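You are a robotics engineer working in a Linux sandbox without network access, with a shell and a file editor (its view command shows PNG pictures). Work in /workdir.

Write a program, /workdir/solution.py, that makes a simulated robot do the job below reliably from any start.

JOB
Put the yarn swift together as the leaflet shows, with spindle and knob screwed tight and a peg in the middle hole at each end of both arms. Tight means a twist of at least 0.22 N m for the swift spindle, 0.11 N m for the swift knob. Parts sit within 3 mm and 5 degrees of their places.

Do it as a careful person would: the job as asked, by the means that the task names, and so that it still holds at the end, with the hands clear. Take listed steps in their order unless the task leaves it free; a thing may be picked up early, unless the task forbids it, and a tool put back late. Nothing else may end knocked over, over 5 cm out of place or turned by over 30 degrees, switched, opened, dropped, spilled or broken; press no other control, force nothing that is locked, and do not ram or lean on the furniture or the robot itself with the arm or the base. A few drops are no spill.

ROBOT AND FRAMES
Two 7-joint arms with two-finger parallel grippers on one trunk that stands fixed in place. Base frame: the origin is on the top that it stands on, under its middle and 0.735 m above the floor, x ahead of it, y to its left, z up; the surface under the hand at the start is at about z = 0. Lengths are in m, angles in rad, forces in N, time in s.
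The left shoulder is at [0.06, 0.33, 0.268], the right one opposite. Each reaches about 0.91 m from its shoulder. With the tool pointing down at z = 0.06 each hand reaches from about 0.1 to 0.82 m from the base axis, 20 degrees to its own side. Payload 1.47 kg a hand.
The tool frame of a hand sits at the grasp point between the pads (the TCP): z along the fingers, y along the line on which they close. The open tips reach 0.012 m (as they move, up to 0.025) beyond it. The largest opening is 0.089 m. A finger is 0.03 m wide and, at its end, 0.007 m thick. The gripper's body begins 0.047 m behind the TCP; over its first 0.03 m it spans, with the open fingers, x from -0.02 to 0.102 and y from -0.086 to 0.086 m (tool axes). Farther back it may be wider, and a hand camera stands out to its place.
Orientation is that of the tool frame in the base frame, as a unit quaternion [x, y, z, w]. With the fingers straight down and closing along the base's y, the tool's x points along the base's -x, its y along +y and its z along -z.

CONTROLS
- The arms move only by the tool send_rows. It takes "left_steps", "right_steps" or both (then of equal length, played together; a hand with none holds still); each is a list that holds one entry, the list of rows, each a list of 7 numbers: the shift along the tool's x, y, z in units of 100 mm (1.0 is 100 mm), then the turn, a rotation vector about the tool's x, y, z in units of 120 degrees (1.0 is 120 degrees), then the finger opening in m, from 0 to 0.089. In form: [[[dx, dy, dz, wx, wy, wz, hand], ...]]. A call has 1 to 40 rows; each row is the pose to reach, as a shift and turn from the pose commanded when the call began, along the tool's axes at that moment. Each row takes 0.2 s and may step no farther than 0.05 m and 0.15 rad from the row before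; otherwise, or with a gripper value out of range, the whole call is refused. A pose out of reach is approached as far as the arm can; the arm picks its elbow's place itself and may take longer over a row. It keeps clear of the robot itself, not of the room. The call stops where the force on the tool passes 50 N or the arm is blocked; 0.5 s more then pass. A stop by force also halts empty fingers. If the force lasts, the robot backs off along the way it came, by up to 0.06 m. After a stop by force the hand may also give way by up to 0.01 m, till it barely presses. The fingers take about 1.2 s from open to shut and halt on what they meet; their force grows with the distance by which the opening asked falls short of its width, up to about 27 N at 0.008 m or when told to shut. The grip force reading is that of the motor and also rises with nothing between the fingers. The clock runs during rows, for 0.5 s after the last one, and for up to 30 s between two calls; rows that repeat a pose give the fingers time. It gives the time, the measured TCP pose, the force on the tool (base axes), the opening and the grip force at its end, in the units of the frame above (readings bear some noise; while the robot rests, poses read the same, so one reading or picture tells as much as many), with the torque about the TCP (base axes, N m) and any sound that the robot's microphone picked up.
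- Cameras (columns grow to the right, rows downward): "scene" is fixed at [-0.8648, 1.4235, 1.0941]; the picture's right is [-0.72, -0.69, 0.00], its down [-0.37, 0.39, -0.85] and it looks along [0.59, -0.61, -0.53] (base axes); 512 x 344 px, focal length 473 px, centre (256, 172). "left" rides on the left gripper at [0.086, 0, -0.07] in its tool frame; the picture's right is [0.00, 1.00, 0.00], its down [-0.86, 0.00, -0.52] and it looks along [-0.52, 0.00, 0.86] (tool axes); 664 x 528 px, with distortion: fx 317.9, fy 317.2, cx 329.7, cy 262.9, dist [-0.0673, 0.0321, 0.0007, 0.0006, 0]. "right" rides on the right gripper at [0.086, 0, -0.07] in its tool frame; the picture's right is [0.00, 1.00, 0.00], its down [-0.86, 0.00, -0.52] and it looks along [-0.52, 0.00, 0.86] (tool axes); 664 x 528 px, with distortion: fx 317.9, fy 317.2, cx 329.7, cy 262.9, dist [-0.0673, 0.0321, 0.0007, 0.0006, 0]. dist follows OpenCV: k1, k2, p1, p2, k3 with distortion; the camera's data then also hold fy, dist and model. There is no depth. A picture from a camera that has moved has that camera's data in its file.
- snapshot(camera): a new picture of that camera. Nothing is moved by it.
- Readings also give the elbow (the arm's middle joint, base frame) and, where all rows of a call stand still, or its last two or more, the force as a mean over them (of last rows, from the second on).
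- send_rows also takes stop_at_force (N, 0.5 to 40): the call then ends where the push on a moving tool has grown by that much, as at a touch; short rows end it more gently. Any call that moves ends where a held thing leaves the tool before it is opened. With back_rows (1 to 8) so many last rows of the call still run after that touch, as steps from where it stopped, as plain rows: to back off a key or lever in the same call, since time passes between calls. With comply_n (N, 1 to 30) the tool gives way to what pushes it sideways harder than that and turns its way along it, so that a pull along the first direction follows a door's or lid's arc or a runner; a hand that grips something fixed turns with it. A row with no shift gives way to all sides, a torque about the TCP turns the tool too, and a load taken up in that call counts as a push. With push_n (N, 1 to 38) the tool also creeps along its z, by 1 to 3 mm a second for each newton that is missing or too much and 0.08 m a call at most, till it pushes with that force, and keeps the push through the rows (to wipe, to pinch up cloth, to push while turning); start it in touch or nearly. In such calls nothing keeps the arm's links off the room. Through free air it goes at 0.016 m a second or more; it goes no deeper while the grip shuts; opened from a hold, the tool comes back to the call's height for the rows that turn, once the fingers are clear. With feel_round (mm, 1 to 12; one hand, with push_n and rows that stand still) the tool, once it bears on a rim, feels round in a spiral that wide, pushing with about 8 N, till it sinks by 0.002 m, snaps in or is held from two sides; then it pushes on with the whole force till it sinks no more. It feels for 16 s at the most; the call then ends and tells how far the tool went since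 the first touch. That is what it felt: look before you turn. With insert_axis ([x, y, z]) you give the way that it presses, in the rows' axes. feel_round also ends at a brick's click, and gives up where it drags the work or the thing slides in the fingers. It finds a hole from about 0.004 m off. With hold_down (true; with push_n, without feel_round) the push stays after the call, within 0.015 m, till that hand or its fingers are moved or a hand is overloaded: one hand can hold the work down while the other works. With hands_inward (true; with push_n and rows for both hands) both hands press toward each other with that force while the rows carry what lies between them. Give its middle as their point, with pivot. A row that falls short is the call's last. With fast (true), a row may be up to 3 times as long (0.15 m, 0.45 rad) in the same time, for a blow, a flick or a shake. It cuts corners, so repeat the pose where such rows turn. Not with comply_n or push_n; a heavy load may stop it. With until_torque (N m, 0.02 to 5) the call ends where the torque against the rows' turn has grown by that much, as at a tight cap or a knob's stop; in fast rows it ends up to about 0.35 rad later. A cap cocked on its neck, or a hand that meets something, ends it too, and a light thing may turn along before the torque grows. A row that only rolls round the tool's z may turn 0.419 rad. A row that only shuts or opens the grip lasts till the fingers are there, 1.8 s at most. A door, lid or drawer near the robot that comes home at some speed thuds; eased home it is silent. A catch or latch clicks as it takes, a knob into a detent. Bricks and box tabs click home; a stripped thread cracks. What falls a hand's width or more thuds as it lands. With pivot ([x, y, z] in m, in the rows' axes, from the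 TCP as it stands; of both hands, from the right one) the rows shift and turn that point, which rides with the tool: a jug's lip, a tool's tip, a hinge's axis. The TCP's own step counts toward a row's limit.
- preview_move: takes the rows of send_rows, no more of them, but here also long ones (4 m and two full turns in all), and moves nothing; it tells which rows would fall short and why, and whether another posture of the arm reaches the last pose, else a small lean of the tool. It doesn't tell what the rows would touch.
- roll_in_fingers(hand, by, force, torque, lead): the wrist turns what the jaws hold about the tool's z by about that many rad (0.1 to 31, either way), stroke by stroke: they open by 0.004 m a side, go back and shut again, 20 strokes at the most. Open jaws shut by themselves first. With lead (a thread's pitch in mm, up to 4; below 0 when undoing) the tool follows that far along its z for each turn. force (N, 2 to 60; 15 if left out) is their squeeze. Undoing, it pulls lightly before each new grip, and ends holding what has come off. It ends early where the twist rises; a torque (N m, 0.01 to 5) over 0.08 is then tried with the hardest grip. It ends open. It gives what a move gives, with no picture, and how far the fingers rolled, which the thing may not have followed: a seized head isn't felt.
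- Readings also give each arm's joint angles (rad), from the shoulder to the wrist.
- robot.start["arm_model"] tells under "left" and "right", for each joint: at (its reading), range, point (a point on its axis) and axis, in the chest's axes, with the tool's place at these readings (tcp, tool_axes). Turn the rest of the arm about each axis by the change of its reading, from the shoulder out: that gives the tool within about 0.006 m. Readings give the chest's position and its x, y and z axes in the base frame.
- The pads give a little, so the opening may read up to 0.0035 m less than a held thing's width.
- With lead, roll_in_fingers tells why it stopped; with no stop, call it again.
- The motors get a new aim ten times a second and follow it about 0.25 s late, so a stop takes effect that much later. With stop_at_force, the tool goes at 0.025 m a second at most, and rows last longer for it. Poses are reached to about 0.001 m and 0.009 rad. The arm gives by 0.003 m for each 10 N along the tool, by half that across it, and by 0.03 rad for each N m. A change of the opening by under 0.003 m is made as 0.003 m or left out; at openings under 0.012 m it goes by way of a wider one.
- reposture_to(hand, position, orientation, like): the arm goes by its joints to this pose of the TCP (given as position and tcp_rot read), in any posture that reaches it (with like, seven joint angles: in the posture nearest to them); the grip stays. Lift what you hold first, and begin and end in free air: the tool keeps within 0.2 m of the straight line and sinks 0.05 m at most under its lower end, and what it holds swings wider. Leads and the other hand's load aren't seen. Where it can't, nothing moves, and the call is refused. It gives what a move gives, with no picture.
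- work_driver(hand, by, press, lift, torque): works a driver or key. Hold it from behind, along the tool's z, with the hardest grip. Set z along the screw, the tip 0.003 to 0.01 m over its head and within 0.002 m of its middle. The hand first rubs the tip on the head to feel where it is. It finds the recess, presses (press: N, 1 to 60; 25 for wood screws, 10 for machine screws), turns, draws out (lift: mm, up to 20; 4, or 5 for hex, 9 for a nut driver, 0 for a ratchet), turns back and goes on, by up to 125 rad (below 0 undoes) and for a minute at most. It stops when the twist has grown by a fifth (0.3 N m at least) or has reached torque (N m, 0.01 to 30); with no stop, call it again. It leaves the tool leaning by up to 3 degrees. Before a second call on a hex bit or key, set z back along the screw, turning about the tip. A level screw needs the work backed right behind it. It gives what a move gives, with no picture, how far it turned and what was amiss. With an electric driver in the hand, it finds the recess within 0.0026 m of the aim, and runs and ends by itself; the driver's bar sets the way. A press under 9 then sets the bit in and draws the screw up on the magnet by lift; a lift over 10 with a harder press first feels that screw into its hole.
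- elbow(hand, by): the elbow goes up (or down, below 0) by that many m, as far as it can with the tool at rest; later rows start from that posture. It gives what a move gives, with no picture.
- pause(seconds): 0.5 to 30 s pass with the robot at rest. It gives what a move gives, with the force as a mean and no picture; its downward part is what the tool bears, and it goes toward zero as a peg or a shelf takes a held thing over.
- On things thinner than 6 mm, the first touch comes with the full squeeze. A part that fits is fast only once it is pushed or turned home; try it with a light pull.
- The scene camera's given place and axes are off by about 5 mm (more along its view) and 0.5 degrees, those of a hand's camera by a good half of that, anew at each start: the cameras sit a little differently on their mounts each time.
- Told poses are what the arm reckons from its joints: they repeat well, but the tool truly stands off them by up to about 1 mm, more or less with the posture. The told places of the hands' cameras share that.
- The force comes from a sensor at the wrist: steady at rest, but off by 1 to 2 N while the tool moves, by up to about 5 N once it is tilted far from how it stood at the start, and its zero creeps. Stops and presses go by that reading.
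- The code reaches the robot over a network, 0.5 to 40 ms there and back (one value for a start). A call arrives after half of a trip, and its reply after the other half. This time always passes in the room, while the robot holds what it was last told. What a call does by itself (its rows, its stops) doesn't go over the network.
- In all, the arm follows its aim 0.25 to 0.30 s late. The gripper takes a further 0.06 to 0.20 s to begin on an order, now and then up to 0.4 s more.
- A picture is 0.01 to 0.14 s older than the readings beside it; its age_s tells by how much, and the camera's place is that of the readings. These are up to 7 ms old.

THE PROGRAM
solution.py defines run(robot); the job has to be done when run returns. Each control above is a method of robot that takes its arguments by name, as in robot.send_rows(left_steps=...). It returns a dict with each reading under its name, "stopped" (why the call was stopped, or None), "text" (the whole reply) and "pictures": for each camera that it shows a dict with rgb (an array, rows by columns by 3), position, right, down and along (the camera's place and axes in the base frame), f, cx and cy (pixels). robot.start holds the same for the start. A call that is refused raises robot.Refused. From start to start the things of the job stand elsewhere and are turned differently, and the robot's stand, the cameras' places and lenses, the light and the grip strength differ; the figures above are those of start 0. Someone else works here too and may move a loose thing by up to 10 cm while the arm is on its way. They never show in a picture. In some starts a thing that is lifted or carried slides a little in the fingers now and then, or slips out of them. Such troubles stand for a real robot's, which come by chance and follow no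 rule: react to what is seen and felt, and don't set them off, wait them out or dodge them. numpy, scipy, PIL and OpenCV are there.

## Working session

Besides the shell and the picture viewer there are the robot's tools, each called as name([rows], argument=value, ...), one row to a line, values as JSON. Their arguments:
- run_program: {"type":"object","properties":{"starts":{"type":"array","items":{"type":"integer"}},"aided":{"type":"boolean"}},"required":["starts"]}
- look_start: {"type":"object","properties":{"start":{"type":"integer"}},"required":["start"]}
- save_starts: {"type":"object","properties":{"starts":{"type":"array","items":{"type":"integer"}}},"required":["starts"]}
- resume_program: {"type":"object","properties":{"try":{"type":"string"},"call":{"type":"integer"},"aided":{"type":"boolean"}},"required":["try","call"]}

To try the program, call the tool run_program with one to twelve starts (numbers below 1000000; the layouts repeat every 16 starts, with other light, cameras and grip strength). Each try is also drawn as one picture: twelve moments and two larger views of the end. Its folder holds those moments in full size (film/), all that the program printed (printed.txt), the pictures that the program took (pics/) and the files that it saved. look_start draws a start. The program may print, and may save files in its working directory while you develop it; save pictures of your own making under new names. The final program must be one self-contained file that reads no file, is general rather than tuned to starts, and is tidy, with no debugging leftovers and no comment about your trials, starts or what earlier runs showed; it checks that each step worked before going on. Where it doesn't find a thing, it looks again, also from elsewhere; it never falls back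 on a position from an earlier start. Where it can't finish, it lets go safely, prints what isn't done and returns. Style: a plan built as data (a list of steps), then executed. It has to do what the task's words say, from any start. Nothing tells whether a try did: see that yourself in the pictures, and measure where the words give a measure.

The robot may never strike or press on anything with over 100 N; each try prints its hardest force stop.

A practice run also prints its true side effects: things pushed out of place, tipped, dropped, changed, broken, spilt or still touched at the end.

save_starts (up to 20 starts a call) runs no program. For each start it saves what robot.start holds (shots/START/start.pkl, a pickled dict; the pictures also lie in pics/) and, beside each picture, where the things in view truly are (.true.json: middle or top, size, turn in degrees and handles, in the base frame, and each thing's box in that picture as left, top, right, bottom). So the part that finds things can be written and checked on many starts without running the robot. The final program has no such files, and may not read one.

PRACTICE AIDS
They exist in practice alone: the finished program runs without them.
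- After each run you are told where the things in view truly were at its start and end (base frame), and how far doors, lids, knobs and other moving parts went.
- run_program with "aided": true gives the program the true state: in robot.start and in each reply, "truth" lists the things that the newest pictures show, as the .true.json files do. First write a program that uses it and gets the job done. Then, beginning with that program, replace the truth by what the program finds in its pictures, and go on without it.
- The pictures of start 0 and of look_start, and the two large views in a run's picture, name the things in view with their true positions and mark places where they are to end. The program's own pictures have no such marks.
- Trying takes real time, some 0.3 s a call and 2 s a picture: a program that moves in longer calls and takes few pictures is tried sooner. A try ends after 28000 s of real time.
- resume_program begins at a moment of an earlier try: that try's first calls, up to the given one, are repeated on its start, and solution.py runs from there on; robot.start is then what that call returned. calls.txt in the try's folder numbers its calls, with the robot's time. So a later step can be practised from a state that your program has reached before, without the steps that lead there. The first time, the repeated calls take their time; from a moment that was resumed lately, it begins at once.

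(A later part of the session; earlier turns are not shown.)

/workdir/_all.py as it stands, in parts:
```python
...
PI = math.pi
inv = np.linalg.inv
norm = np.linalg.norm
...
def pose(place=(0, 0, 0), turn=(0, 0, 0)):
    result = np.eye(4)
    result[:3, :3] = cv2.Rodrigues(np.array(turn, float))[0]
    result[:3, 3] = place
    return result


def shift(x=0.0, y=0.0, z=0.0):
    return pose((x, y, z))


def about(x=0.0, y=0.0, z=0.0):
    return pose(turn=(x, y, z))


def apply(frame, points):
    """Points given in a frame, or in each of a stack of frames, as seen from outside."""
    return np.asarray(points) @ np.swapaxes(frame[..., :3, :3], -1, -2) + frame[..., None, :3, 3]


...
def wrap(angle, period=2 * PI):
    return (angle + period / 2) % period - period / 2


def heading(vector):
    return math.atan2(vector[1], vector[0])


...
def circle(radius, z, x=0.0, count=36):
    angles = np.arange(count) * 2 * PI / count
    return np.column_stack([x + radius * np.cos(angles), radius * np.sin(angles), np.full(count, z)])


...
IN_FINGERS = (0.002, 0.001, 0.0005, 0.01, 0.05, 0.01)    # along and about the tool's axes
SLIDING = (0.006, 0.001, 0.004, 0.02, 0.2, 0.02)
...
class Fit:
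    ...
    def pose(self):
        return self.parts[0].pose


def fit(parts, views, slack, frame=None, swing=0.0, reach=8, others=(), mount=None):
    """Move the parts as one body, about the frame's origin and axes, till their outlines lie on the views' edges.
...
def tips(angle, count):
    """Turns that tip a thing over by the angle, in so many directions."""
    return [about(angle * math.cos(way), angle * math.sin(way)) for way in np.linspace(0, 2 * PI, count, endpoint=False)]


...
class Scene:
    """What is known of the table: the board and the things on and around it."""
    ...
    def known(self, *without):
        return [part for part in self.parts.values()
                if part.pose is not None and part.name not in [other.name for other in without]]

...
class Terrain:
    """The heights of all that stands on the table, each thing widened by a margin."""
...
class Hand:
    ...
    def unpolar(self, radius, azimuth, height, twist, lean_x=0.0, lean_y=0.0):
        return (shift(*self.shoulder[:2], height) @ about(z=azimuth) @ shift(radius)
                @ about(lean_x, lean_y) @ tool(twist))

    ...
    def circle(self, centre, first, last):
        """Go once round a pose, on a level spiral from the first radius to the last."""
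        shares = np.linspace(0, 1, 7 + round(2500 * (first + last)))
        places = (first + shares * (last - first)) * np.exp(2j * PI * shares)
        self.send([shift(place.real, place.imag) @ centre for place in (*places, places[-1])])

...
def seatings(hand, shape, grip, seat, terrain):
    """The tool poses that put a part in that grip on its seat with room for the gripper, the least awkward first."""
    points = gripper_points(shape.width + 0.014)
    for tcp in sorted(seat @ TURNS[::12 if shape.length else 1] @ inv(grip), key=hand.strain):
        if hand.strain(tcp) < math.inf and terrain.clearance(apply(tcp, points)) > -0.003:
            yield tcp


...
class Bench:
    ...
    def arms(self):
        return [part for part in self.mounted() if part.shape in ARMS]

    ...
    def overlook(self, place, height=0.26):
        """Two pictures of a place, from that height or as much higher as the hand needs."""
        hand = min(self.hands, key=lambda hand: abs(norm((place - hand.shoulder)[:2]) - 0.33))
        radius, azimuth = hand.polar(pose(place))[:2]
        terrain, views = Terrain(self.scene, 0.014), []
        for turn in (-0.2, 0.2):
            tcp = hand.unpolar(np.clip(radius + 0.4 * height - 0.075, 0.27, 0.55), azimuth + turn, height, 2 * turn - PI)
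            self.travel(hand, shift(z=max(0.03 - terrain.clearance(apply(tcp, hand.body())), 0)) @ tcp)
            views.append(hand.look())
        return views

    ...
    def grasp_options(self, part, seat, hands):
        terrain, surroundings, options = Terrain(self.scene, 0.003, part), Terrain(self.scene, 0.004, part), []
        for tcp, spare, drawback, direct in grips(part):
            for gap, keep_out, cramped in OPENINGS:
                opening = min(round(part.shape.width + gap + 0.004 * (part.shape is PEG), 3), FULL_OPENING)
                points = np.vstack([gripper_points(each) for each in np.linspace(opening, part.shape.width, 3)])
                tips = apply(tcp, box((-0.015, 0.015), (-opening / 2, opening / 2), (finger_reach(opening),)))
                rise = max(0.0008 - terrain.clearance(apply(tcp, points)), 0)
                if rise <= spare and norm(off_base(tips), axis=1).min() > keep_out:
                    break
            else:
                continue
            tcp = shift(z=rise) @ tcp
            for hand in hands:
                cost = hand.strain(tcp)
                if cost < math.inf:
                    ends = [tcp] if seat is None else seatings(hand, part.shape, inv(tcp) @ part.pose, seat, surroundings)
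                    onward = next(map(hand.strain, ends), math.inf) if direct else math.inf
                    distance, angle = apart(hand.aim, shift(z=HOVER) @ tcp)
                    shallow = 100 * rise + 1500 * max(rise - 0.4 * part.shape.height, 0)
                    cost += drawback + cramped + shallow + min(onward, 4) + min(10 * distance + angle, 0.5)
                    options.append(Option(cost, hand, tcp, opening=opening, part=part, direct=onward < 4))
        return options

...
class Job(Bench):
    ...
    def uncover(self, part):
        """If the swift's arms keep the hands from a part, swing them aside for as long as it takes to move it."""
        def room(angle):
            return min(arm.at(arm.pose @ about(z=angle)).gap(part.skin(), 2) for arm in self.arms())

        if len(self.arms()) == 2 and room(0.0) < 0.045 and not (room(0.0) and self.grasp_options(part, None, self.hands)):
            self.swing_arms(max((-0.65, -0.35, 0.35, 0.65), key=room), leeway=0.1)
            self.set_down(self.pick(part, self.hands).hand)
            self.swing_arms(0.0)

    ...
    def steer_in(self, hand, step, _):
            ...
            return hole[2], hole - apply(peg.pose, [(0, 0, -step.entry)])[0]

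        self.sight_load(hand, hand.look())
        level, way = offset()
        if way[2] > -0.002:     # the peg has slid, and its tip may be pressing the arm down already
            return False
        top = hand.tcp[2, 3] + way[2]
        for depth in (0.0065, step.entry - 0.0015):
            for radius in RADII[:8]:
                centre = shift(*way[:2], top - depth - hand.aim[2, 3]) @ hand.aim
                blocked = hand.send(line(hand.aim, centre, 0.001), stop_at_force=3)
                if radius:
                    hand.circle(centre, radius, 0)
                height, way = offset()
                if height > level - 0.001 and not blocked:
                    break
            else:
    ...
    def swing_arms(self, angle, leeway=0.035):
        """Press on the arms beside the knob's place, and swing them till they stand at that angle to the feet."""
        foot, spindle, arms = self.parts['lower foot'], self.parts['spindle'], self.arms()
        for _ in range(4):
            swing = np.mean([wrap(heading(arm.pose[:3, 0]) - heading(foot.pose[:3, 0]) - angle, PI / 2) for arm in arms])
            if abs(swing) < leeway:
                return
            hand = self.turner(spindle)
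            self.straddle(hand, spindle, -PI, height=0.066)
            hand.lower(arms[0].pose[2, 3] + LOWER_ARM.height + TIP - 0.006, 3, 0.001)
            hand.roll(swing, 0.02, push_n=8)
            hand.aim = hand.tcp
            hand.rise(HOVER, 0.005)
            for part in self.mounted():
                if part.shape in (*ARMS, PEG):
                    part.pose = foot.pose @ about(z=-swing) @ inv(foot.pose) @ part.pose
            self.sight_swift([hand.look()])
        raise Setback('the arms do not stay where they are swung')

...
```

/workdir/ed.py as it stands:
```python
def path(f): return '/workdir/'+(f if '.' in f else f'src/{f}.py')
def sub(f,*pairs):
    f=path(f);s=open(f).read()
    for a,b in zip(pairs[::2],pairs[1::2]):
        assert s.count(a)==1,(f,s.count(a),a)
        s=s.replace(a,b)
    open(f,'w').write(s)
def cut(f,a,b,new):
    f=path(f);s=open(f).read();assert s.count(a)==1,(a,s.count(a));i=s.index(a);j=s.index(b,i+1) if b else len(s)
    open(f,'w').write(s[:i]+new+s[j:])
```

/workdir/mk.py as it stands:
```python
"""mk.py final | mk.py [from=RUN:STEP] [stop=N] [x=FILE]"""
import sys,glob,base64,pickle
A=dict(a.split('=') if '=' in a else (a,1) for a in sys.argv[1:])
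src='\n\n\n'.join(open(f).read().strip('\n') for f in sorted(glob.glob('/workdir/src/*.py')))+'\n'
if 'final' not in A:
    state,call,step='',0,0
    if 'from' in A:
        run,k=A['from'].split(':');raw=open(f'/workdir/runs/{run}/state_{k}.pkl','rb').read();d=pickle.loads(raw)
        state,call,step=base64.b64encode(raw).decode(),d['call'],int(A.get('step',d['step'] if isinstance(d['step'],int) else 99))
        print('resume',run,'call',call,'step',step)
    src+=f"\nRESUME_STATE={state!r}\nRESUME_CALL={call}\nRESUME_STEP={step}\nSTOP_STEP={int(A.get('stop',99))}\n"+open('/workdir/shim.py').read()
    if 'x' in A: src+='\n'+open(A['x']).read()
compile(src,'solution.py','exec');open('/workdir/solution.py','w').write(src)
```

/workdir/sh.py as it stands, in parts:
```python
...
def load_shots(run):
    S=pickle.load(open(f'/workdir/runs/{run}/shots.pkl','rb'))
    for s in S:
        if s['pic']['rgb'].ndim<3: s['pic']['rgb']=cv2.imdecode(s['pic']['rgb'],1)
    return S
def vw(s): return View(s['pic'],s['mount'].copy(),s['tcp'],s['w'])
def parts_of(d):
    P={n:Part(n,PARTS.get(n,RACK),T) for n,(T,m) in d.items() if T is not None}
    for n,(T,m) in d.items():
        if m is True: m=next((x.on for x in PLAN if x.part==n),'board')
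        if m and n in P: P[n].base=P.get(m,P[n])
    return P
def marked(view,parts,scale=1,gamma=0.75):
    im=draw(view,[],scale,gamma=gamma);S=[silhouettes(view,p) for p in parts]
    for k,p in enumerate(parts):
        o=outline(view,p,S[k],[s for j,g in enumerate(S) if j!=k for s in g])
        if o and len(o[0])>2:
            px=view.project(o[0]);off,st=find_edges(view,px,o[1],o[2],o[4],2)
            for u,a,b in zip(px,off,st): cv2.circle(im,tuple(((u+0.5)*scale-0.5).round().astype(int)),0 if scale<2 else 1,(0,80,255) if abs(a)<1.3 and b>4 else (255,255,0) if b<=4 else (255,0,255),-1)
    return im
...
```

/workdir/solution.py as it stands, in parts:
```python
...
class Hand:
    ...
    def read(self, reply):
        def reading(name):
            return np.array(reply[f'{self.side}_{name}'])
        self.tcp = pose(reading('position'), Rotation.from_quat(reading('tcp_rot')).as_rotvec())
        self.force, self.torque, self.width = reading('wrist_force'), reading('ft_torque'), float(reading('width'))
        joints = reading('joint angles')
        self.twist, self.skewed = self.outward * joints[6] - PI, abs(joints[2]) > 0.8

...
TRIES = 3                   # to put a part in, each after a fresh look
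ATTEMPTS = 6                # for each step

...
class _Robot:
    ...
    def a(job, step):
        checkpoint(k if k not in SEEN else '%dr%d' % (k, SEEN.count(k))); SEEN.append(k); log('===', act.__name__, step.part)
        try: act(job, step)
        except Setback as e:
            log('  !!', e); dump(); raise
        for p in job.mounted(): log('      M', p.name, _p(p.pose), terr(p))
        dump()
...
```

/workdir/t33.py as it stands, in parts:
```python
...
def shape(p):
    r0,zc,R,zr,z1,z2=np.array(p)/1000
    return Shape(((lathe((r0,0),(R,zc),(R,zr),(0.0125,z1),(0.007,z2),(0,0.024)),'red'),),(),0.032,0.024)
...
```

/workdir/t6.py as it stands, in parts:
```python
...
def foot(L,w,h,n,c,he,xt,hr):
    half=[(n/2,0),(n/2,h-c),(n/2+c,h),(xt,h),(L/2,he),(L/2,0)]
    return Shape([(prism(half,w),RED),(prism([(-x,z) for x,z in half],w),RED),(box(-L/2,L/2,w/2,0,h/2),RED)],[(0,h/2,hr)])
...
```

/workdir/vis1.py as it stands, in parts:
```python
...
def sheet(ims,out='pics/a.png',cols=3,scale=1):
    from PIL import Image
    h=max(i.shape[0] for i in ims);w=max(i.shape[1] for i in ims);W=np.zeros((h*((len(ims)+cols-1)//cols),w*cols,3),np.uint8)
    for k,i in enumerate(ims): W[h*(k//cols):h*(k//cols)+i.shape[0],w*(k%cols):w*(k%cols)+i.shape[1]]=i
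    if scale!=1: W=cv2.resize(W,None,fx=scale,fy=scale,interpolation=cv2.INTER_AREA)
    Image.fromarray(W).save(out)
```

```bash
cd /workdir && cat > t54.py <<'E'
from sh import *
import types
ims=[]
for run,cur in (('042_start67',90),('046_start110',110),('046_start111',82),('045_start94',182),('046_start108',89),('046_start107',58)):
    S=load_shots(run);s=S[cur];P=parts_of(s['before']);p=P[s['load']];v=vw(s);sc=Scene(list(P.values()))
    pads=s['tcp']@shift(z=0.015);T=[x for x in s['truth'] if 'peg' in x['name']]
    c=p.shape.corners;c=[(c.min(0)+c.max(0))/2]
    def err(F):
        mid=apply(F,c)[0];x=min(T,key=lambda x:norm(x['centre']-mid));return (((mid-x['centre'])@s['tcp'][:3,:3])*1000).round(1)
    print(run,cur,'prior',err(p.pose),'w',round(s['w']*1000,1),end=' ')
    for sl in (IN_FINGERS,SLIDING):
        f=fit([p],[v],sl+0.12*np.eye(6)[3],pads,reach=11,others=sc.known(p));print('q%.2f'%f.quality,err(f.pose),end=' ')
    print()
    f=fit([p],[v],IN_FINGERS+0.12*np.eye(6)[3],pads,reach=11,others=sc.known(p))
    ims.append(marked(v,f.parts,3)[230*3:440*3,290*3:372*3])
sheet(ims,cols=6)
E
python t54.py
```

```text
042_start67 90 prior [-0.8  0.3  0.8] w 19.1 q0.76 [-0.9  0.5  0.8] q0.91 [-1.4  0.5  3.3] 
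046_start110 110 prior [-0.2  1.7  3.4] w 19.0 q0.79 [-1.7  0.   3.2] q0.83 [-0.6  0.1  1.7] 
046_start111 82 prior [-0.2 -1.   3.8] w 19.1 q0.74 [-1.   0.9  3.7] q0.85 [-1.5  0.8  2.8] 
045_start94 182 prior [ 0.2 -0.2 -0.1] w 19.2 q0.73 [ 0.1  0.1 -0.1] q0.84 [-1.3  0.1  1.4] 
046_start108 89 prior [0.5 1.3 3.8] w 19.1 q0.78 [-1.3 -0.3  3.7] q0.81 [-1.2 -0.3  2.1] 
046_start107 58 prior [0.9 1.8 3.9] w 19.2 q0.74 [-0.6  0.5  3.7] q0.98 [-0.   0.6  1.2] 
```

View /workdir/pics/a.png

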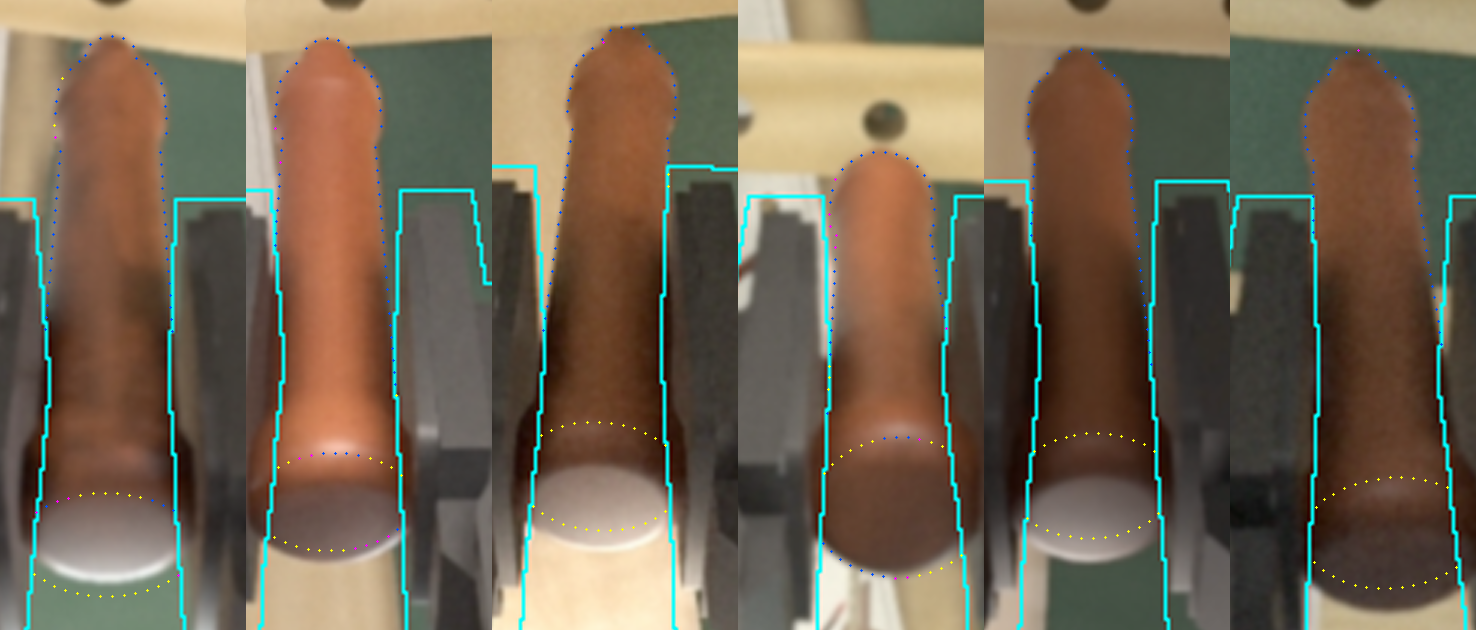

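```bash
cd /workdir && python - <<'E'
from ed import *
sub('f_job','RADII[:8]','RADII[:9]')
E
awk 'length>120{print FILENAME": "FNR": "length}' src/*.py; timeout 560 python mock.py 0 7 10 2>&1 | tail -8
```

```text
src/c_find.py: 92: 121
src/e_work.py: 186: 121
src/e_work.py: 287: 122
src/f_job.py: 81: 122
src/f_job.py: 313: 121
The swift is put together.
0 ufoot:L spindle:L/0.4 lring:L(3s) larm:L uarm:R uring:L knob:L peg 1:L peg 2:R [L gap 169] peg 3:L/0.3 peg 4:L [R gap 105] | 290 calls 701s cpu 19
The swift is put together.
7 ufoot:L spindle:L/0.4 lring:L/0.3(4s) larm:L uarm:L uring:L/0.3 knob:L*/0.2 knob:L peg 1:L peg 2:R [L gap 120] peg 3:R peg 4:R [L gap 105] | 300 calls 727s cpu 24
The swift is put together.
10 ufoot:R spindle:L/0.4 lring:L(4s) larm:L uarm:L uring:L knob:L peg 1:L peg 2:R [L gap 157] peg 3:L peg 4:L [R gap 135] | 274 calls 660s cpu 19
```

```bash
cd /workdir && python - <<'E'
from ed import *
sub('c_find','''    return [about(angle * math.cos(way), angle * math.sin(way)) for way in np.linspace(0, 2 * PI, count, endpoint=False)]''',
'''    return [about(*turn) for turn in circle(angle, 0, count=count)]''')
sub('e_work','''        terrain, views = Terrain(self.scene, 0.014), []
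        for turn in (-0.2, 0.2):
            tcp = hand.unpolar(np.clip(radius + 0.4 * height - 0.075, 0.27, 0.55), azimuth + turn, height, 2 * turn - PI)''',
'''        radius, terrain, views = np.clip(radius + 0.4 * height - 0.075, 0.27, 0.55), Terrain(self.scene, 0.014), []
        for turn in (-0.2, 0.2):
            tcp = hand.unpolar(radius, azimuth + turn, height, 2 * turn - PI)''',
'''            tcp = shift(z=rise) @ tcp
            for hand in hands:''','''            tcp = shift(z=rise) @ tcp
            grip = inv(tcp) @ part.pose
            for hand in hands:''',
'seatings(hand, part.shape, inv(tcp) @ part.pose, seat, surroundings)','seatings(hand, part.shape, grip, seat, surroundings)')
sub('f_job','''        if len(self.arms()) == 2 and room(0.0) < 0.045 and not (room(0.0) and self.grasp_options(part, None, self.hands)):
''','''        covered = len(self.arms()) == 2 and room(0.0) < 0.045
        if covered and not (room(0.0) and self.grasp_options(part, None, self.hands)):
''',
'''            swing = np.mean([wrap(heading(arm.pose[:3, 0]) - heading(foot.pose[:3, 0]) - angle, PI / 2) for arm in arms])''',
'''            swing = np.mean([wrap(heading((inv(foot.pose) @ arm.pose)[:3, 0]) - angle, PI / 2) for arm in arms])''')
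E
awk 'length>120{print FILENAME": "FNR": "length}' src/*.py; timeout 560 python mock.py 3 2>&1 | tail -2; python mk.py; rm -rf src_047; cp -r src src_047
```

```text
The swift is put together.
3 ufoot:L spindle:L/0.4 lring:L/0.3 larm:L uarm:R uring:L*/0.7 uring:L knob:R peg 1:R peg 2:R [L gap 113] peg 3:R peg 4:R [L gap 145] | 301 calls 707s cpu 19
```

run_program(starts=[103,106,108,112,113,114,115,116,117,118,119,120], aided=true)

```text
start 103: the program ran to its end; ended at 1134 s after 533 calls; force stops 0; side effects: none; picture: runs/047_start103/film.png
truly, at the start (base frame, m): upper swift foot middle [0.322, 0.454, 0.019], turned -99.0 degrees; bearing ring middle [0.159, 0.334, 0.013], turned 66.0 degrees; bearing ring middle [0.146, 0.493, 0.013], turned 48.0 degrees; swift arm middle [0.405, 0.295, 0.018], turned -90.0 degrees; swift arm middle [0.405, -0.195, 0.018], turned -90.0 degrees; swift peg middle [0.29, -0.21, 0.062], turned -90.0 degrees; swift peg middle [0.29, -0.258, 0.062], turned -90.0 degrees; swift peg middle [0.29, -0.306, 0.062], turned -90.0 degrees; swift peg middle [0.29, -0.354, 0.062], turned -90.0 degrees; swift spindle middle [0.187, 0.142, 0.026], turned -40.0 degrees; yarn swift leaflet middle [0.56, 0.05, 0.133], turned -90.0 degrees; lower swift foot middle [0.29, 0.05, 0.02], turned -90.0 degrees; green work board middle [0.29, 0.05, 0.014], turned -90.0 degrees
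truly, at the end (base frame, m): upper swift foot middle [0.291, 0.051, 0.02], turned 180.0 degrees; swift arm middle [0.292, 0.051, 0.072], turned -90.0 degrees; swift arm middle [0.292, 0.051, 0.072], turned 0.0 degrees; swift peg middle [0.292, 0.195, 0.115], turned -32.0 degrees; swift peg middle [0.293, -0.095, 0.115], turned -104.0 degrees; swift peg middle [0.146, 0.051, 0.115], turned -1.0 degrees; swift peg middle [0.437, 0.051, 0.115], turned 8.0 degrees
The swift is put together.
calls 533 shots 104 sim 1134 cpu 113

start 106: the program ran to its end; ended at 1030 s after 509 calls; force stops 0; side effects: none; picture: runs/047_start106/film.png
truly, at the start (base frame, m): upper swift foot middle [0.251, 0.202, 0.02], turned 90.0 degrees; bearing ring middle [0.21, 0.528, 0.013], turned 50.0 degrees; bearing ring middle [0.181, 0.453, 0.009], turned -74.0 degrees; swift arm middle [0.455, 0.395, 0.018], turned -90.0 degrees; swift arm middle [0.455, -0.095, 0.018], turned -90.0 degrees; swift peg middle [0.34, -0.11, 0.062], turned -90.0 degrees; swift peg middle [0.34, -0.158, 0.062], turned -90.0 degrees; swift peg middle [0.34, -0.206, 0.062], turned -90.0 degrees; swift peg middle [0.34, -0.254, 0.062], turned -90.0 degrees; swift spindle middle [0.304, 0.42, 0.026], turned -45.0 degrees; swift knob middle [0.275, -0.147, 0.021], turned -113.0 degrees; lower swift foot middle [0.34, 0.15, 0.02], turned -90.0 degrees; green work board middle [0.34, 0.15, 0.014], turned -90.0 degrees; yarn swift leaflet middle [0.614, 0.145, 0.133], turned -91.0 degrees
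truly, at the end (base frame, m): upper swift foot middle [0.34, 0.151, 0.02], turned 1.0 degrees; bearing ring middle [0.341, 0.151, 0.085], turned -76.0 degrees; swift arm middle [0.34, 0.151, 0.072], turned -90.0 degrees; swift arm middle [0.34, 0.151, 0.072], turned 0.0 degrees; swift peg middle [0.341, 0.296, 0.115], turned -49.0 degrees; swift peg middle [0.195, 0.151, 0.115], turned -119.0 degrees; swift peg middle [0.485, 0.152, 0.115], turned -108.0 degrees; swift peg middle [0.34, 0.007, 0.115], turned -105.0 degrees; swift spindle middle [0.341, 0.151, 0.057], turned 179.0 degrees; swift knob middle [0.341, 0.151, 0.102], turned 137.0 degrees
The swift is put together.
calls 509 shots 105 sim 1030 cpu 87

start 108: the program ran to its end; ended at 1098 s after 534 calls; force stops 0; side effects: none; picture: runs/047_start108/film.png
truly, at the start (base frame, m): upper swift foot middle [0.214, -0.04, 0.019], turned 130.0 degrees; bearing ring middle [0.175, 0.173, 0.008], turned -121.0 degrees; bearing ring middle [0.127, 0.239, 0.004], turned -175.0 degrees; swift arm middle [0.43, 0.209, 0.018], turned 98.0 degrees; swift arm middle [0.455, -0.395, 0.018], turned -90.0 degrees; swift peg middle [0.34, -0.41, 0.062], turned -90.0 degrees; swift peg middle [0.34, -0.458, 0.062], turned -90.0 degrees; swift peg middle [0.34, -0.506, 0.062], turned -90.0 degrees; swift peg middle [0.34, -0.554, 0.062], turned -90.0 degrees; swift spindle middle [0.293, 0.193, 0.026], turned 8.0 degrees; swift knob middle [0.18, -0.432, 0.017], turned -91.0 degrees; lower swift foot middle [0.34, -0.15, 0.02], turned -90.0 degrees; green work board middle [0.34, -0.15, 0.014], turned -90.0 degrees; yarn swift leaflet middle [0.614, -0.172, 0.133], turned -89.0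 degrees
truly, at the end (base frame, m): upper swift foot middle [0.339, -0.15, 0.02], turned 179.0 degrees; bearing ring middle [0.339, -0.15, 0.085], turned -102.0 degrees; swift arm middle [0.34, -0.15, 0.072], turned 89.0 degrees; swift arm middle [0.34, -0.15, 0.072], turned -1.0 degrees; swift peg middle [0.195, -0.148, 0.115], turned 12.0 degrees; swift peg middle [0.485, -0.152, 0.115], turned -148.0 degrees; swift peg middle [0.337, -0.295, 0.115], turned -57.0 degrees; swift peg middle [0.341, -0.005, 0.115], turned -58.0 degrees; swift spindle middle [0.339, -0.15, 0.057], turned 29.0 degrees; swift knob middle [0.339, -0.15, 0.102], turned 37.0 degrees
The swift is put together.
calls 534 shots 102 sim 1098 cpu 79

start 112: the program ran to its end; ended at 1122 s after 535 calls; force stops 0; side effects: none; picture: runs/047_start112/film.png
truly, at the start (base frame, m): upper swift foot middle [0.28, 0.614, 0.019], turned -106.0 degrees; bearing ring middle [0.094, 0.521, 0.004], turned 94.0 degrees; bearing ring middle [0.038, 0.538, 0.004], turned -152.0 degrees; swift arm middle [0.394, 0.492, 0.018], turned -84.0 degrees; swift arm middle [0.405, -0.045, 0.018], turned -90.0 degrees; swift peg middle [0.29, -0.06, 0.062], turned -90.0 degrees; swift peg middle [0.29, -0.108, 0.062], turned -90.0 degrees; swift peg middle [0.29, -0.156, 0.062], turned -90.0 degrees; swift peg middle [0.29, -0.204, 0.062], turned -90.0 degrees; swift spindle middle [0.211, 0.286, 0.026], turned -87.0 degrees; swift knob middle [0.232, -0.086, 0.021], turned -77.0 degrees; yarn swift leaflet middle [0.569, 0.268, 0.133], turned -90.0 degrees; lower swift foot middle [0.29, 0.2, 0.02], turned -90.0 degrees; green work board middle [0.29, 0.2, 0.014],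 turned -90.0 degrees
truly, at the end (base frame, m): upper swift foot middle [0.292, 0.199, 0.02], turned 180.0 degrees; bearing ring middle [0.292, 0.199, 0.085], turned 94.0 degrees; swift arm middle [0.292, 0.199, 0.072], turned -91.0 degrees; swift arm middle [0.293, 0.199, 0.072], turned -1.0 degrees; swift peg middle [0.148, 0.201, 0.115], turned -117.0 degrees; swift peg middle [0.437, 0.197, 0.115], turned -120.0 degrees; swift peg middle [0.294, 0.344, 0.115], turned -31.0 degrees; swift peg middle [0.291, 0.054, 0.115], turned -123.0 degrees; swift spindle middle [0.292, 0.199, 0.057], turned -159.0 degrees; swift knob middle [0.292, 0.199, 0.102], turned -177.0 degrees
The swift is put together.
calls 534 shots 107 sim 1122 cpu 86

start 113: the program ran to its end; ended at 1098 s after 586 calls; force stops 0; side effects: none; picture: runs/047_start113/film.png
truly, at the start (base frame, m): upper swift foot middle [0.35, 0.376, 0.019], turned 65.0 degrees; bearing ring middle [0.245, 0.327, 0.013], turned 41.0 degrees; bearing ring middle [0.178, 0.334, 0.009], turned -132.0 degrees; swift arm middle [0.455, 0.195, 0.018], turned -90.0 degrees; swift arm middle [0.455, -0.295, 0.018], turned -90.0 degrees; swift peg middle [0.34, -0.31, 0.062], turned -90.0 degrees; swift peg middle [0.34, -0.358, 0.062], turned -90.0 degrees; swift peg middle [0.34, -0.406, 0.062], turned -90.0 degrees; swift peg middle [0.34, -0.454, 0.062], turned -90.0 degrees; swift spindle middle [0.214, 0.096, 0.026], turned -78.0 degrees; swift knob middle [0.244, -0.331, 0.021], turned -78.0 degrees; yarn swift leaflet middle [0.616, -0.146, 0.133], turned -92.0 degrees; lower swift foot middle [0.34, -0.05, 0.02], turned -90.0 degrees; green work board middle [0.34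, -0.05, 0.014], turned -90.0 degrees
truly, at the end (base frame, m): upper swift foot middle [0.34, -0.049, 0.02], turned 0.0 degrees; bearing ring middle [0.34, -0.049, 0.085], turned -136.0 degrees; swift arm middle [0.341, -0.05, 0.072], turned -91.0 degrees; swift arm middle [0.341, -0.05, 0.072], turned 179.0 degrees; swift peg middle [0.195, -0.047, 0.115], turned -2.0 degrees; swift peg middle [0.339, -0.194, 0.115], turned -92.0 degrees; swift peg middle [0.342, 0.095, 0.115], turned -76.0 degrees; swift peg middle [0.485, -0.052, 0.115], turned -152.0 degrees; swift spindle middle [0.34, -0.05, 0.057], turned -7.0 degrees; swift knob middle [0.34, -0.05, 0.102], turned 38.0 degrees
The swift is put together.
calls 586 shots 107 sim 1098 cpu 81

start 114: the program ran to its end; ended at 1518 s after 730 calls; force stops 0; side effects: none; picture: runs/047_start114/film.png
truly, at the start (base frame, m): upper swift foot middle [0.192, 0.233, 0.02], turned -88.0 degrees; bearing ring middle [0.037, 0.532, 0.004], turned 64.0 degrees; swift arm middle [0.363, 0.5, 0.018], turned -82.0 degrees; swift arm middle [0.405, -0.045, 0.018], turned -90.0 degrees; swift peg middle [0.29, -0.06, 0.062], turned -90.0 degrees; swift peg middle [0.29, -0.108, 0.062], turned -90.0 degrees; swift peg middle [0.29, -0.156, 0.062], turned -90.0 degrees; swift peg middle [0.29, -0.204, 0.062], turned -90.0 degrees; swift spindle middle [0.265, 0.505, 0.026], turned 170.0 degrees; swift knob middle [0.212, -0.082, 0.021], turned 158.0 degrees; yarn swift leaflet middle [0.564, 0.216, 0.133], turned -92.0 degrees; lower swift foot middle [0.29, 0.2, 0.02], turned -90.0 degrees; green work board middle [0.29, 0.2, 0.014], turned -90.0 degrees
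truly, at the end (base frame, m): upper swift foot middle [0.291, 0.201, 0.02], turned 0.0 degrees; bearing ring middle [0.292, 0.201, 0.085], turned 30.0 degrees; swift arm middle [0.292, 0.2, 0.072], turned -90.0 degrees; swift arm middle [0.292, 0.2, 0.072], turned -180.0 degrees; swift peg middle [0.291, 0.055, 0.115], turned -133.0 degrees; swift peg middle [0.293, 0.345, 0.115], turned -28.0 degrees; swift peg middle [0.147, 0.2, 0.115], turned 69.0 degrees; swift peg middle [0.436, 0.201, 0.115], turned -118.0 degrees; swift spindle middle [0.291, 0.201, 0.057], turned -130.0 degrees; swift knob middle [0.291, 0.201, 0.102], turned 40.0 degrees
put upper arm: the upper arm slipped out of the right hand
put upper arm: the upper arm slipped out of the right hand
put upper arm: the upper arm slipped out of the right hand
put peg 3: the peg 3 slipped out of the left hand
The swift is put together.
calls 729 shots 144 sim 1518 cpu 120

start 115: the program ran to its end; ended at 1182 s after 570 calls; force stops 0; side effects: none; picture: runs/047_start115/film.png
truly, at the start (base frame, m): upper swift foot middle [0.298, 0.387, 0.018], turned -85.0 degrees; bearing ring middle [0.199, 0.237, 0.013], turned -158.0 degrees; bearing ring middle [0.185, 0.288, 0.011], turned -176.0 degrees; swift arm middle [0.455, 0.195, 0.018], turned -90.0 degrees; swift arm middle [0.455, -0.295, 0.018], turned -90.0 degrees; swift peg middle [0.34, -0.31, 0.062], turned -90.0 degrees; swift peg middle [0.34, -0.358, 0.062], turned -90.0 degrees; swift peg middle [0.34, -0.406, 0.062], turned -90.0 degrees; swift peg middle [0.34, -0.454, 0.062], turned -90.0 degrees; swift spindle middle [0.28, 0.114, 0.026], turned -1.0 degrees; swift knob middle [0.26, -0.351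, 0.021], turned 46.0 degrees; yarn swift leaflet middle [0.61, -0.085, 0.133], turned -88.0 degrees; lower swift foot middle [0.34, -0.05, 0.02], turned -90.0 degrees; green work board middle [0.34, -0.05, 0.014], turned -90.0 degrees
truly, at the end (base frame, m): upper swift foot middle [0.339, -0.049, 0.02], turned 0.0 degrees; bearing ring middle [0.339, -0.049, 0.085], turned -130.0 degrees; swift arm middle [0.34, -0.049, 0.072], turned -91.0 degrees; swift arm middle [0.34, -0.049, 0.072], turned 179.0 degrees; swift peg middle [0.195, -0.047, 0.115], turned -2.0 degrees; swift peg middle [0.338, -0.194, 0.115], turned -91.0 degrees; swift peg middle [0.341, 0.096, 0.115], turned -81.0 degrees; swift peg middle [0.485, -0.05, 0.115], turned -149.0 degrees; swift spindle middle [0.339, -0.049, 0.057], turned 141.0 degrees; swift knob middle [0.339, -0.049, 0.102], turned -4.0 degrees
The swift is put together.
calls 570 shots 106 sim 1182 cpu 92

start 116: the program ran to its end; ended at 1292 s after 616 calls; force stops 0; side effects: none; picture: runs/047_start116/film.png
truly, at the start (base frame, m): upper swift foot middle [0.401, 0.27, 0.02], turned -89.0 degrees; bearing ring middle [0.172, 0.353, 0.004], turned -43.0 degrees; swift arm middle [0.455, 0.295, 0.018], turned -90.0 degrees; swift arm middle [0.455, -0.195, 0.018], turned -90.0 degrees; swift peg middle [0.34, -0.21, 0.062], turned -90.0 degrees; swift peg middle [0.34, -0.258, 0.062], turned -90.0 degrees; swift peg middle [0.34, -0.306, 0.062], turned -90.0 degrees; swift peg middle [0.34, -0.354, 0.062], turned -90.0 degrees; swift spindle middle [0.194, 0.178, 0.026], turned -160.0 degrees; swift knob middle [0.232, -0.228, 0.021], turned -117.0 degrees; lower swift foot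 middle [0.34, 0.05, 0.02], turned -90.0 degrees; green work board middle [0.34, 0.05, 0.014], turned -90.0 degrees; yarn swift leaflet middle [0.612, 0.068, 0.133], turned -87.0 degrees
truly, at the end (base frame, m): upper swift foot middle [0.339, 0.049, 0.02], turned -1.0 degrees; swift arm middle [0.34, 0.05, 0.072], turned -91.0 degrees; swift arm middle [0.34, 0.049, 0.072], turned -1.0 degrees; swift peg middle [0.342, 0.194, 0.115], turned -31.0 degrees; swift peg middle [0.195, 0.051, 0.115], turned -19.0 degrees; swift peg middle [0.485, 0.047, 0.115], turned -14.0 degrees; swift peg middle [0.339, -0.095, 0.115], turned -90.0 degrees
put upper arm: the upper arm slipped out of the right hand
The swift is put together.
calls 616 shots 116 sim 1292 cpu 95

start 117: the program ran to its end; ended at 1196 s after 596 calls; force stops 0; side effects: none; picture: runs/047_start117/film.png
truly, at the start (base frame, m): upper swift foot middle [0.355, 0.25, 0.02], turned -90.0 degrees; bearing ring middle [0.187, 0.291, 0.012], turned -20.0 degrees; bearing ring middle [0.259, 0.365, 0.013], turned -84.0 degrees; swift arm middle [0.426, 0.245, 0.018], turned -85.0 degrees; swift arm middle [0.455, -0.295, 0.018], turned -90.0 degrees; swift peg middle [0.34, -0.31, 0.062], turned -90.0 degrees; swift peg middle [0.34, -0.358, 0.062], turned -90.0 degrees; swift peg middle [0.34, -0.406, 0.062], turned -90.0 degrees; swift peg middle [0.34, -0.454, 0.062], turned -90.0 degrees; swift spindle middle [0.111, 0.081, 0.017], turned -138.0 degrees; swift knob middle [0.245, -0.35, 0.021], turned -90.0 degrees; yarn swift leaflet middle [0.608, -0.044, 0.133], turned -90.0 degrees; lower swift foot middle [0.34, -0.05, 0.02], turned -90.0 degrees; green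 work board middle [0.34, -0.05, 0.014], turned -90.0 degrees
truly, at the end (base frame, m): upper swift foot middle [0.34, -0.049, 0.02], turned 1.0 degrees; bearing ring middle [0.34, -0.049, 0.085], turned 30.0 degrees; swift arm middle [0.34, -0.049, 0.072], turned -89.0 degrees; swift arm middle [0.34, -0.049, 0.072], turned 180.0 degrees; swift peg middle [0.195, -0.049, 0.115], turned 0.0 degrees; swift peg middle [0.338, 0.096, 0.115], turned -90.0 degrees; swift peg middle [0.342, -0.194, 0.115], turned -76.0 degrees; swift peg middle [0.485, -0.049, 0.115], turned -150.0 degrees; swift spindle middle [0.34, -0.049, 0.057], turned 123.0 degrees; swift knob middle [0.34, -0.049, 0.102], turned 166.0 degrees
The swift is put together.
calls 596 shots 105 sim 1196 cpu 93

start 118: the program ran to its end; ended at 1311 s after 622 calls; force stops 0; side effects: none; picture: runs/047_start118/film.png
truly, at the start (base frame, m): upper swift foot middle [0.298, 0.448, 0.02], turned -2.0 degrees; bearing ring middle [0.156, 0.381, 0.004], turned -168.0 degrees; bearing ring middle [0.246, 0.382, 0.013], turned -127.0 degrees; swift arm middle [0.455, 0.295, 0.018], turned -90.0 degrees; swift arm middle [0.455, -0.195, 0.018], turned -90.0 degrees; swift peg middle [0.34, -0.21, 0.062], turned -90.0 degrees; swift peg middle [0.34, -0.258, 0.062], turned -90.0 degrees; swift peg middle [0.34, -0.306, 0.062], turned -90.0 degrees; swift peg middle [0.34, -0.354, 0.062], turned -90.0 degrees; swift spindle middle [0.253, 0.245, 0.026], turned -29.0 degrees; swift knob middle [0.227, -0.245, 0.021], turned -35.0 degrees; yarn swift leaflet middle [0.612, 0.032, 0.133], turned -89.0 degrees; lower swift foot middle [0.34, 0.05, 0.02], turned -90.0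 degrees; green work board middle [0.34, 0.05, 0.014], turned -90.0 degrees
truly, at the end (base frame, m): upper swift foot middle [0.339, 0.049, 0.02], turned 180.0 degrees; swift arm middle [0.339, 0.049, 0.072], turned -91.0 degrees; swift arm middle [0.339, 0.049, 0.072], turned -1.0 degrees; swift peg middle [0.341, 0.194, 0.115], turned -32.0 degrees; swift peg middle [0.194, 0.05, 0.115], turned -17.0 degrees; swift peg middle [0.484, 0.048, 0.115], turned -3.0 degrees; swift peg middle [0.338, -0.096, 0.115], turned -88.0 degrees; swift knob middle [0.339, 0.049, 0.102], turned 147.0 degrees
put upper arm: the upper arm slipped out of the right hand
put upper arm: the upper arm slipped out of the right hand
The swift is put together.
calls 622 shots 121 sim 1311 cpu 167

start 119: the program ran to its end; ended at 1156 s after 559 calls; force stops 0; side effects: none; picture: runs/047_start119/film.png
truly, at the start (base frame, m): upper swift foot middle [0.322, 0.454, 0.019], turned -99.0 degrees; bearing ring middle [0.159, 0.334, 0.013], turned 66.0 degrees; bearing ring middle [0.146, 0.493, 0.013], turned 48.0 degrees; swift arm middle [0.405, 0.295, 0.018], turned -90.0 degrees; swift arm middle [0.405, -0.195, 0.018], turned -90.0 degrees; swift peg middle [0.29, -0.21, 0.062], turned -90.0 degrees; swift peg middle [0.29, -0.258, 0.062], turned -90.0 degrees; swift peg middle [0.29, -0.306, 0.062], turned -90.0 degrees; swift peg middle [0.29, -0.354, 0.062], turned -90.0 degrees; swift spindle middle [0.187, 0.142, 0.026], turned -40.0 degrees; swift knob middle [0.195, -0.25, 0.021], turned -90.0 degrees; yarn swift leaflet middle [0.56, 0.05, 0.133], turned -90.0 degrees; lower swift foot middle [0.29, 0.05, 0.02], turned -90.0 degrees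; green work board middle [0.29, 0.05, 0.014], turned -90.0 degrees
truly, at the end (base frame, m): upper swift foot middle [0.29, 0.05, 0.02], turned -180.0 degrees; swift arm middle [0.291, 0.05, 0.072], turned -91.0 degrees; swift arm middle [0.29, 0.05, 0.072], turned -1.0 degrees; swift peg middle [0.293, 0.195, 0.115], turned -27.0 degrees; swift peg middle [0.289, -0.094, 0.115], turned -107.0 degrees; swift peg middle [0.435, 0.047, 0.115], turned -15.0 degrees; swift peg middle [0.145, 0.053, 0.115], turned 3.0 degrees; swift knob middle [0.29, 0.05, 0.102], turned 119.0 degrees
The swift is put together.
calls 559 shots 111 sim 1156 cpu 112

start 120: the program ran to its end; ended at 1143 s after 541 calls; force stops 0; side effects: none; picture: runs/047_start120/film.png
truly, at the start (base frame, m): upper swift foot middle [0.358, 0.443, 0.02], turned 113.0 degrees; bearing ring middle [0.226, 0.554, 0.013], turned -36.0 degrees; swift arm middle [0.455, 0.345, 0.018], turned -90.0 degrees; swift arm middle [0.455, -0.145, 0.018], turned -90.0 degrees; swift peg middle [0.34, -0.16, 0.062], turned -90.0 degrees; swift peg middle [0.34, -0.208, 0.062], turned -90.0 degrees; swift peg middle [0.34, -0.256, 0.062], turned -90.0 degrees; swift peg middle [0.34, -0.304, 0.062], turned -90.0 degrees; swift spindle middle [0.268, 0.196, 0.026], turned -7.0 degrees; swift knob middle [0.245, -0.2, 0.021], turned -90.0 degrees; yarn swift leaflet middle [0.609, 0.208, 0.133], turned -91.0 degrees; lower swift foot middle [0.34, 0.1, 0.02], turned -90.0 degrees; green work board middle [0.34, 0.1, 0.014], turned -90.0 degrees
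truly, at the end (base frame, m): upper swift foot middle [0.34, 0.101, 0.02], turned 180.0 degrees; bearing ring middle [0.341, 0.1, 0.085], turned -44.0 degrees; swift arm middle [0.341, 0.101, 0.072], turned -90.0 degrees; swift arm middle [0.341, 0.101, 0.072], turned -1.0 degrees; swift peg middle [0.342, 0.245, 0.115], turned -28.0 degrees; swift peg middle [0.486, 0.099, 0.115], turned -109.0 degrees; swift peg middle [0.196, 0.103, 0.115], turned -18.0 degrees; swift peg middle [0.339, -0.044, 0.115], turned -90.0 degrees; swift spindle middle [0.34, 0.101, 0.057], turned 156.0 degrees; swift knob middle [0.34, 0.101, 0.102], turned 81.0 degrees
The swift is put together.
calls 541 shots 105 sim 1143 cpu 79
```

```bash
cd /workdir; ls -d runs/047* | wc -l; grep -h "slipped" runs/0[34]*/printed.txt | sed 's/.*: the //; s/ [0-9]//' | sort | uniq -c; for r in 114 116 118; do echo == $r; grep -B7 "!! the upper arm slipped" runs/047_start$r/log.txt | sed 's/ J\[[^]]*\] / /; s/^ *//' | cut -c1-230; done
```

```text
12
      7 knob slipped out of the left hand
      6 knob slipped out of the right hand
      3 lower arm slipped out of the left hand
      4 lower ring slipped out of the left hand
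      6 peg slipped out of the left hand
     17 peg slipped out of the right hand
      1 spindle slipped out of the left hand
      3 upper arm slipped out of the left hand
      8 upper arm slipped out of the right hand
      6 upper foot slipped out of the left hand
      2 upper foot slipped out of the right hand
     10 upper ring slipped out of the left hand
== 114
#256 595s send r n13 {'stop_at_force': 5} [405.4 -83.7  36.5] w47.2 F [ 0.2 -0.1 -0.3] T [0.01 0.01 0.01] 
#257 shot 41 right
#258 596s send r n1  [404.1 -83.3  36.5] w28.1 F [ 0.3 -0.3  0.3] T [-0.35  0.   -0.01] 
close_on ('upper arm', 'sh1.00', '(405.2 -44.8 9.5 y90.0 t0.1)', 'err [1.2 0.2 0.5] true [0.404, -0.045, 0.018] y-90 t180', 'grip', '(38.4 0.0 27.1 y-0.0 t180.0)') 0.2s
#259 598s send r n6  [404.5 -83.5  56.6] w28.1 F [-0.2  0.1 -1.8] T [-0.07 -0.03  0.01] 
first_in_reach to the place of the upper arm: R [0.59, 1.1, 0.09, -1.12, 0.0, 0.0] c0.29   0.0s
#261 600s send r n21  [404.6 -26.1 168.5] w0.0 F [ 0.4 -0.4 -0.4] T [0.05 0.05 0.  ] stopped in row 7 (right hand): the held thing left the tool; the commanded pose is now the measured one
!! the upper arm slipped out of the right hand
--
#288 655s send r n13 {'stop_at_force': 5} [408.7 -86.7  37. ] w46.0 F [-0.1 -0.2 -0.4] T [ 0.01 -0.03  0.01] 
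#289 shot 49 right
#290 656s send r n1  [408.6 -86.8  37.1] w28.1 F [ 0.  -0.5 -0.5] T [ 0.   -0.04  0.02] 
close_on ('upper arm', 'sh1.00', '(408.1 -48.6 9.3 y90.6 t0.2)', 'err [0.1 0.4 0.3] true [0.408, -0.049, 0.018] y-89 t180', 'grip', '(38.2 0.0 27.7 y0.0 t179.7)') 0.2s
#291 658s send r n7  [409.  -86.7  57.4] w28.1 F [ 0.1 -0.3 -1.6] T [-0.02  0.    0.  ] 
first_in_reach to the place of the upper arm: R [0.56, 1.22, 0.09, -4.38, 0.0, 0.0] c0.35   0.0s
#293 660s send r n22  [389.9   4.  156.2] w0.0 F [ 0.  -0.3 -0.3] T [ 0.03 -0.02  0.01] heard: thud | stopped in row 7 (right hand): the held thing left the tool; the commanded pose is now the measured one
!! the upper arm slipped out of the right hand
--
#320 714s send r n13 {'stop_at_force': 5} [405.3 -71.   37.5] w46.0 F [ 0.3  0.  -0.6] T [-0.02  0.03  0.02] 
#321 shot 57 right
#322 716s send r n1  [405.2 -71.3  37.1] w28.1 F [ 0.6  0.1 -0.5] T [-0.09  0.    0.  ] 
close_on ('upper arm', 'sh1.00', '(405.0 -32.7 9.4 y90.6 t0.2)', 'err [-0.   0.3  0.4] true [0.405, -0.033, 0.018] y-89 t180', 'grip', '(38.6 0.0 27.7 y0.0 t179.8)') 0.2s
#323 718s send r n7  [405.6 -70.7  57. ] w28.1 F [ 0.1 -0.2 -1.6] T [-0.04  0.01  0.  ] 
first_in_reach to the place of the upper arm: R [0.59, 1.1, 0.09, -1.12, -0.0, -0.0] c0.28   0.0s
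#325 719s send r n21  [404.1 -22.  169.2] w0.0 F [ 0.2 -0.3 -0.5] T [0.04 0.   0.01] stopped in row 7 (right hand): the held thing left the tool; the commanded pose is now the measured one
!! the upper arm slipped out of the right hand
== 116
#256 574s send r n13 {'stop_at_force': 5} [ 454.6 -232.6   37.5] w45.2 F [-0.3 -0.1 -0.4] T [ 0.   -0.04  0.  ] 
#257 shot 44 right
#258 576s send r n1  [ 454.5 -232.7   37.5] w27.9 F [-0.2 -0.1  0.2] T [-0.07  0.01 -0.03] 
close_on ('upper arm', 'sh1.00', '(455.3 -194.5 9.7 y90.0 t0.1)', 'err [0.3 0.5 0.7] true [0.455, -0.195, 0.018] y-90 t180', 'grip', '(38.2 -0.0 27.9 y0.0 t179.8)') 0.2s
#259 578s send r n7  [ 454.8 -232.9   57. ] w27.9 F [-0.3  0.2 -1.4] T [-0.08 -0.05  0.01] 
first_in_reach to the place of the upper arm: R [0.45, 1.01, 0.09, -4.15, -0.0, -0.0] c0.18   0.0s
#261 579s send r n22  [ 450.5 -198.7  151.9] w0.0 F [-0.1 -0.9 -0.4] T [ 0.13 -0.02 -0.01] stopped in row 5 (right hand): the held thing left the tool; the commanded pose is now the measured one
!! the upper arm slipped out of the right hand
== 118
#232 514s send r n13 {'stop_at_force': 5} [ 455.  -232.4   37.6] w45.2 F [-0.1 -0.3  0. ] T [0.07 0.01 0.  ] 
#233 shot 41 right
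#234 516s send r n1  [ 455.  -232.9   37.4] w28.0 F [-1.  -0.5  0.4] T [-0.04 -0.03 -0.01] 
close_on ('upper arm', 'sh1.00', '(454.7 -194.3 9.5 y90.1 t0.0)', 'err [-0.3  0.7  0.5] true [0.455, -0.195, 0.018] y-90 t180', 'grip', '(38.6 0.0 27.9 y-0.0 t180.0)') 0.2s
#235 517s send r n7  [ 455.  -233.1   57.8] w28.0 F [-0.3 -0.2 -1.4] T [ 0.   -0.03  0.  ] 
first_in_reach to the place of the upper arm: R [0.45, 1.0, 0.09, -4.14, -0.0, -0.0] c0.18   0.0s
#237 519s send r n22  [ 451.8 -208.4  152.8] w0.0 F [-0.1 -0.7  0.1] T [0.1  0.   0.01] stopped in row 4 (right hand): the held thing left the tool; the commanded pose is now the measured one
!! the upper arm slipped out of the right hand
--
#263 570s send r n13 {'stop_at_force': 5} [ 457.5 -234.6   37.1] w46.0 F [-0.2 -0.3  0.2] T [ 0.07 -0.02  0.01] 
#264 shot 49 right
#265 571s send r n1  [ 457.2 -234.6   37.3] w28.0 F [-0.2  0.   0.5] T [-0.09  0.02  0.01] 
close_on ('upper arm', 'sh1.00', '(456.7 -196.2 9.7 y90.6 t0.0)', 'err [-0.3  0.8  0.7] true [0.457, -0.197, 0.018] y-89 t180', 'grip', '(38.4 -0.0 27.5 y0.0 t179.9)') 0.2s
#266 573s send r n7  [ 457.3 -234.5   57.2] w28.0 F [-0.2 -0.1 -1.7] T [-0.01  0.    0.  ] 
first_in_reach to the place of the upper arm: R [0.5, 0.87, 0.09, -0.87, -0.0, -0.0] c0.26   0.0s
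#268 576s send r n22  [441.6 -75.1 168.7] w0.0 F [-0.4 -0.3  0.1] T [ 0.05 -0.04  0.  ] stopped in row 12 (right hand): the held thing left the tool; the commanded pose is now the measured one
!! the upper arm slipped out of the right hand
```

```bash
cd /workdir && python - <<'E'
from ed import *
sub('f_job','ATTEMPTS = 6 ','ATTEMPTS = 8 ')
E
python mk.py final && python - <<'E'
import ast,re,collections
s=open('solution.py').read();t=ast.parse(s)
words=collections.Counter(re.findall(r'[A-Za-z_]\w*',re.sub(r'""".*?"""|#.*?\n','\n',s,flags=re.S)))
names=set()
for n in ast.walk(t):
    if isinstance(n,(ast.FunctionDef,ast.ClassDef)): names.add(n.name)
    if isinstance(n,ast.Name) and isinstance(n.ctx,ast.Store): names.add(n.id)
    if isinstance(n,ast.Attribute) and isinstance(n.ctx,ast.Store): names.add(n.attr)
    if isinstance(n,ast.alias): names.add(n.asname or n.name)
print('used once:',[n for n in names if words[n]<2])
for f in ast.walk(t):
    if isinstance(f,ast.FunctionDef):
        st={n.id for n in ast.walk(f) if isinstance(n,ast.Name) and isinstance(n.ctx,ast.Store)}|{a.arg for a in f.args.args}
        ld={n.id for n in ast.walk(f) if isinstance(n,ast.Name) and isinstance(n.ctx,ast.Load)}
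        if st-ld-{'_','self'}: print(f.name,st-ld-{'_','self'})
print(len(s.splitlines()),max(map(len,s.splitlines())))
E
grep -n -i -E "truth|open\(|pickle|debug|trial|start [0-9]|print\(|earlier|TODO" solution.py; cp solution.py final_048.py; rm -rf src_048; cp -r src src_048
```

```text
used once: ['__str__', 'run']
take_stock {'step'}
1837 120
1766:                print(f'{step}: {setback}')
1775:            print(setback)
1837:    print('Not done: ' + ', '.join(map(str, left_over)) if left_over else 'The swift is put together.')
```

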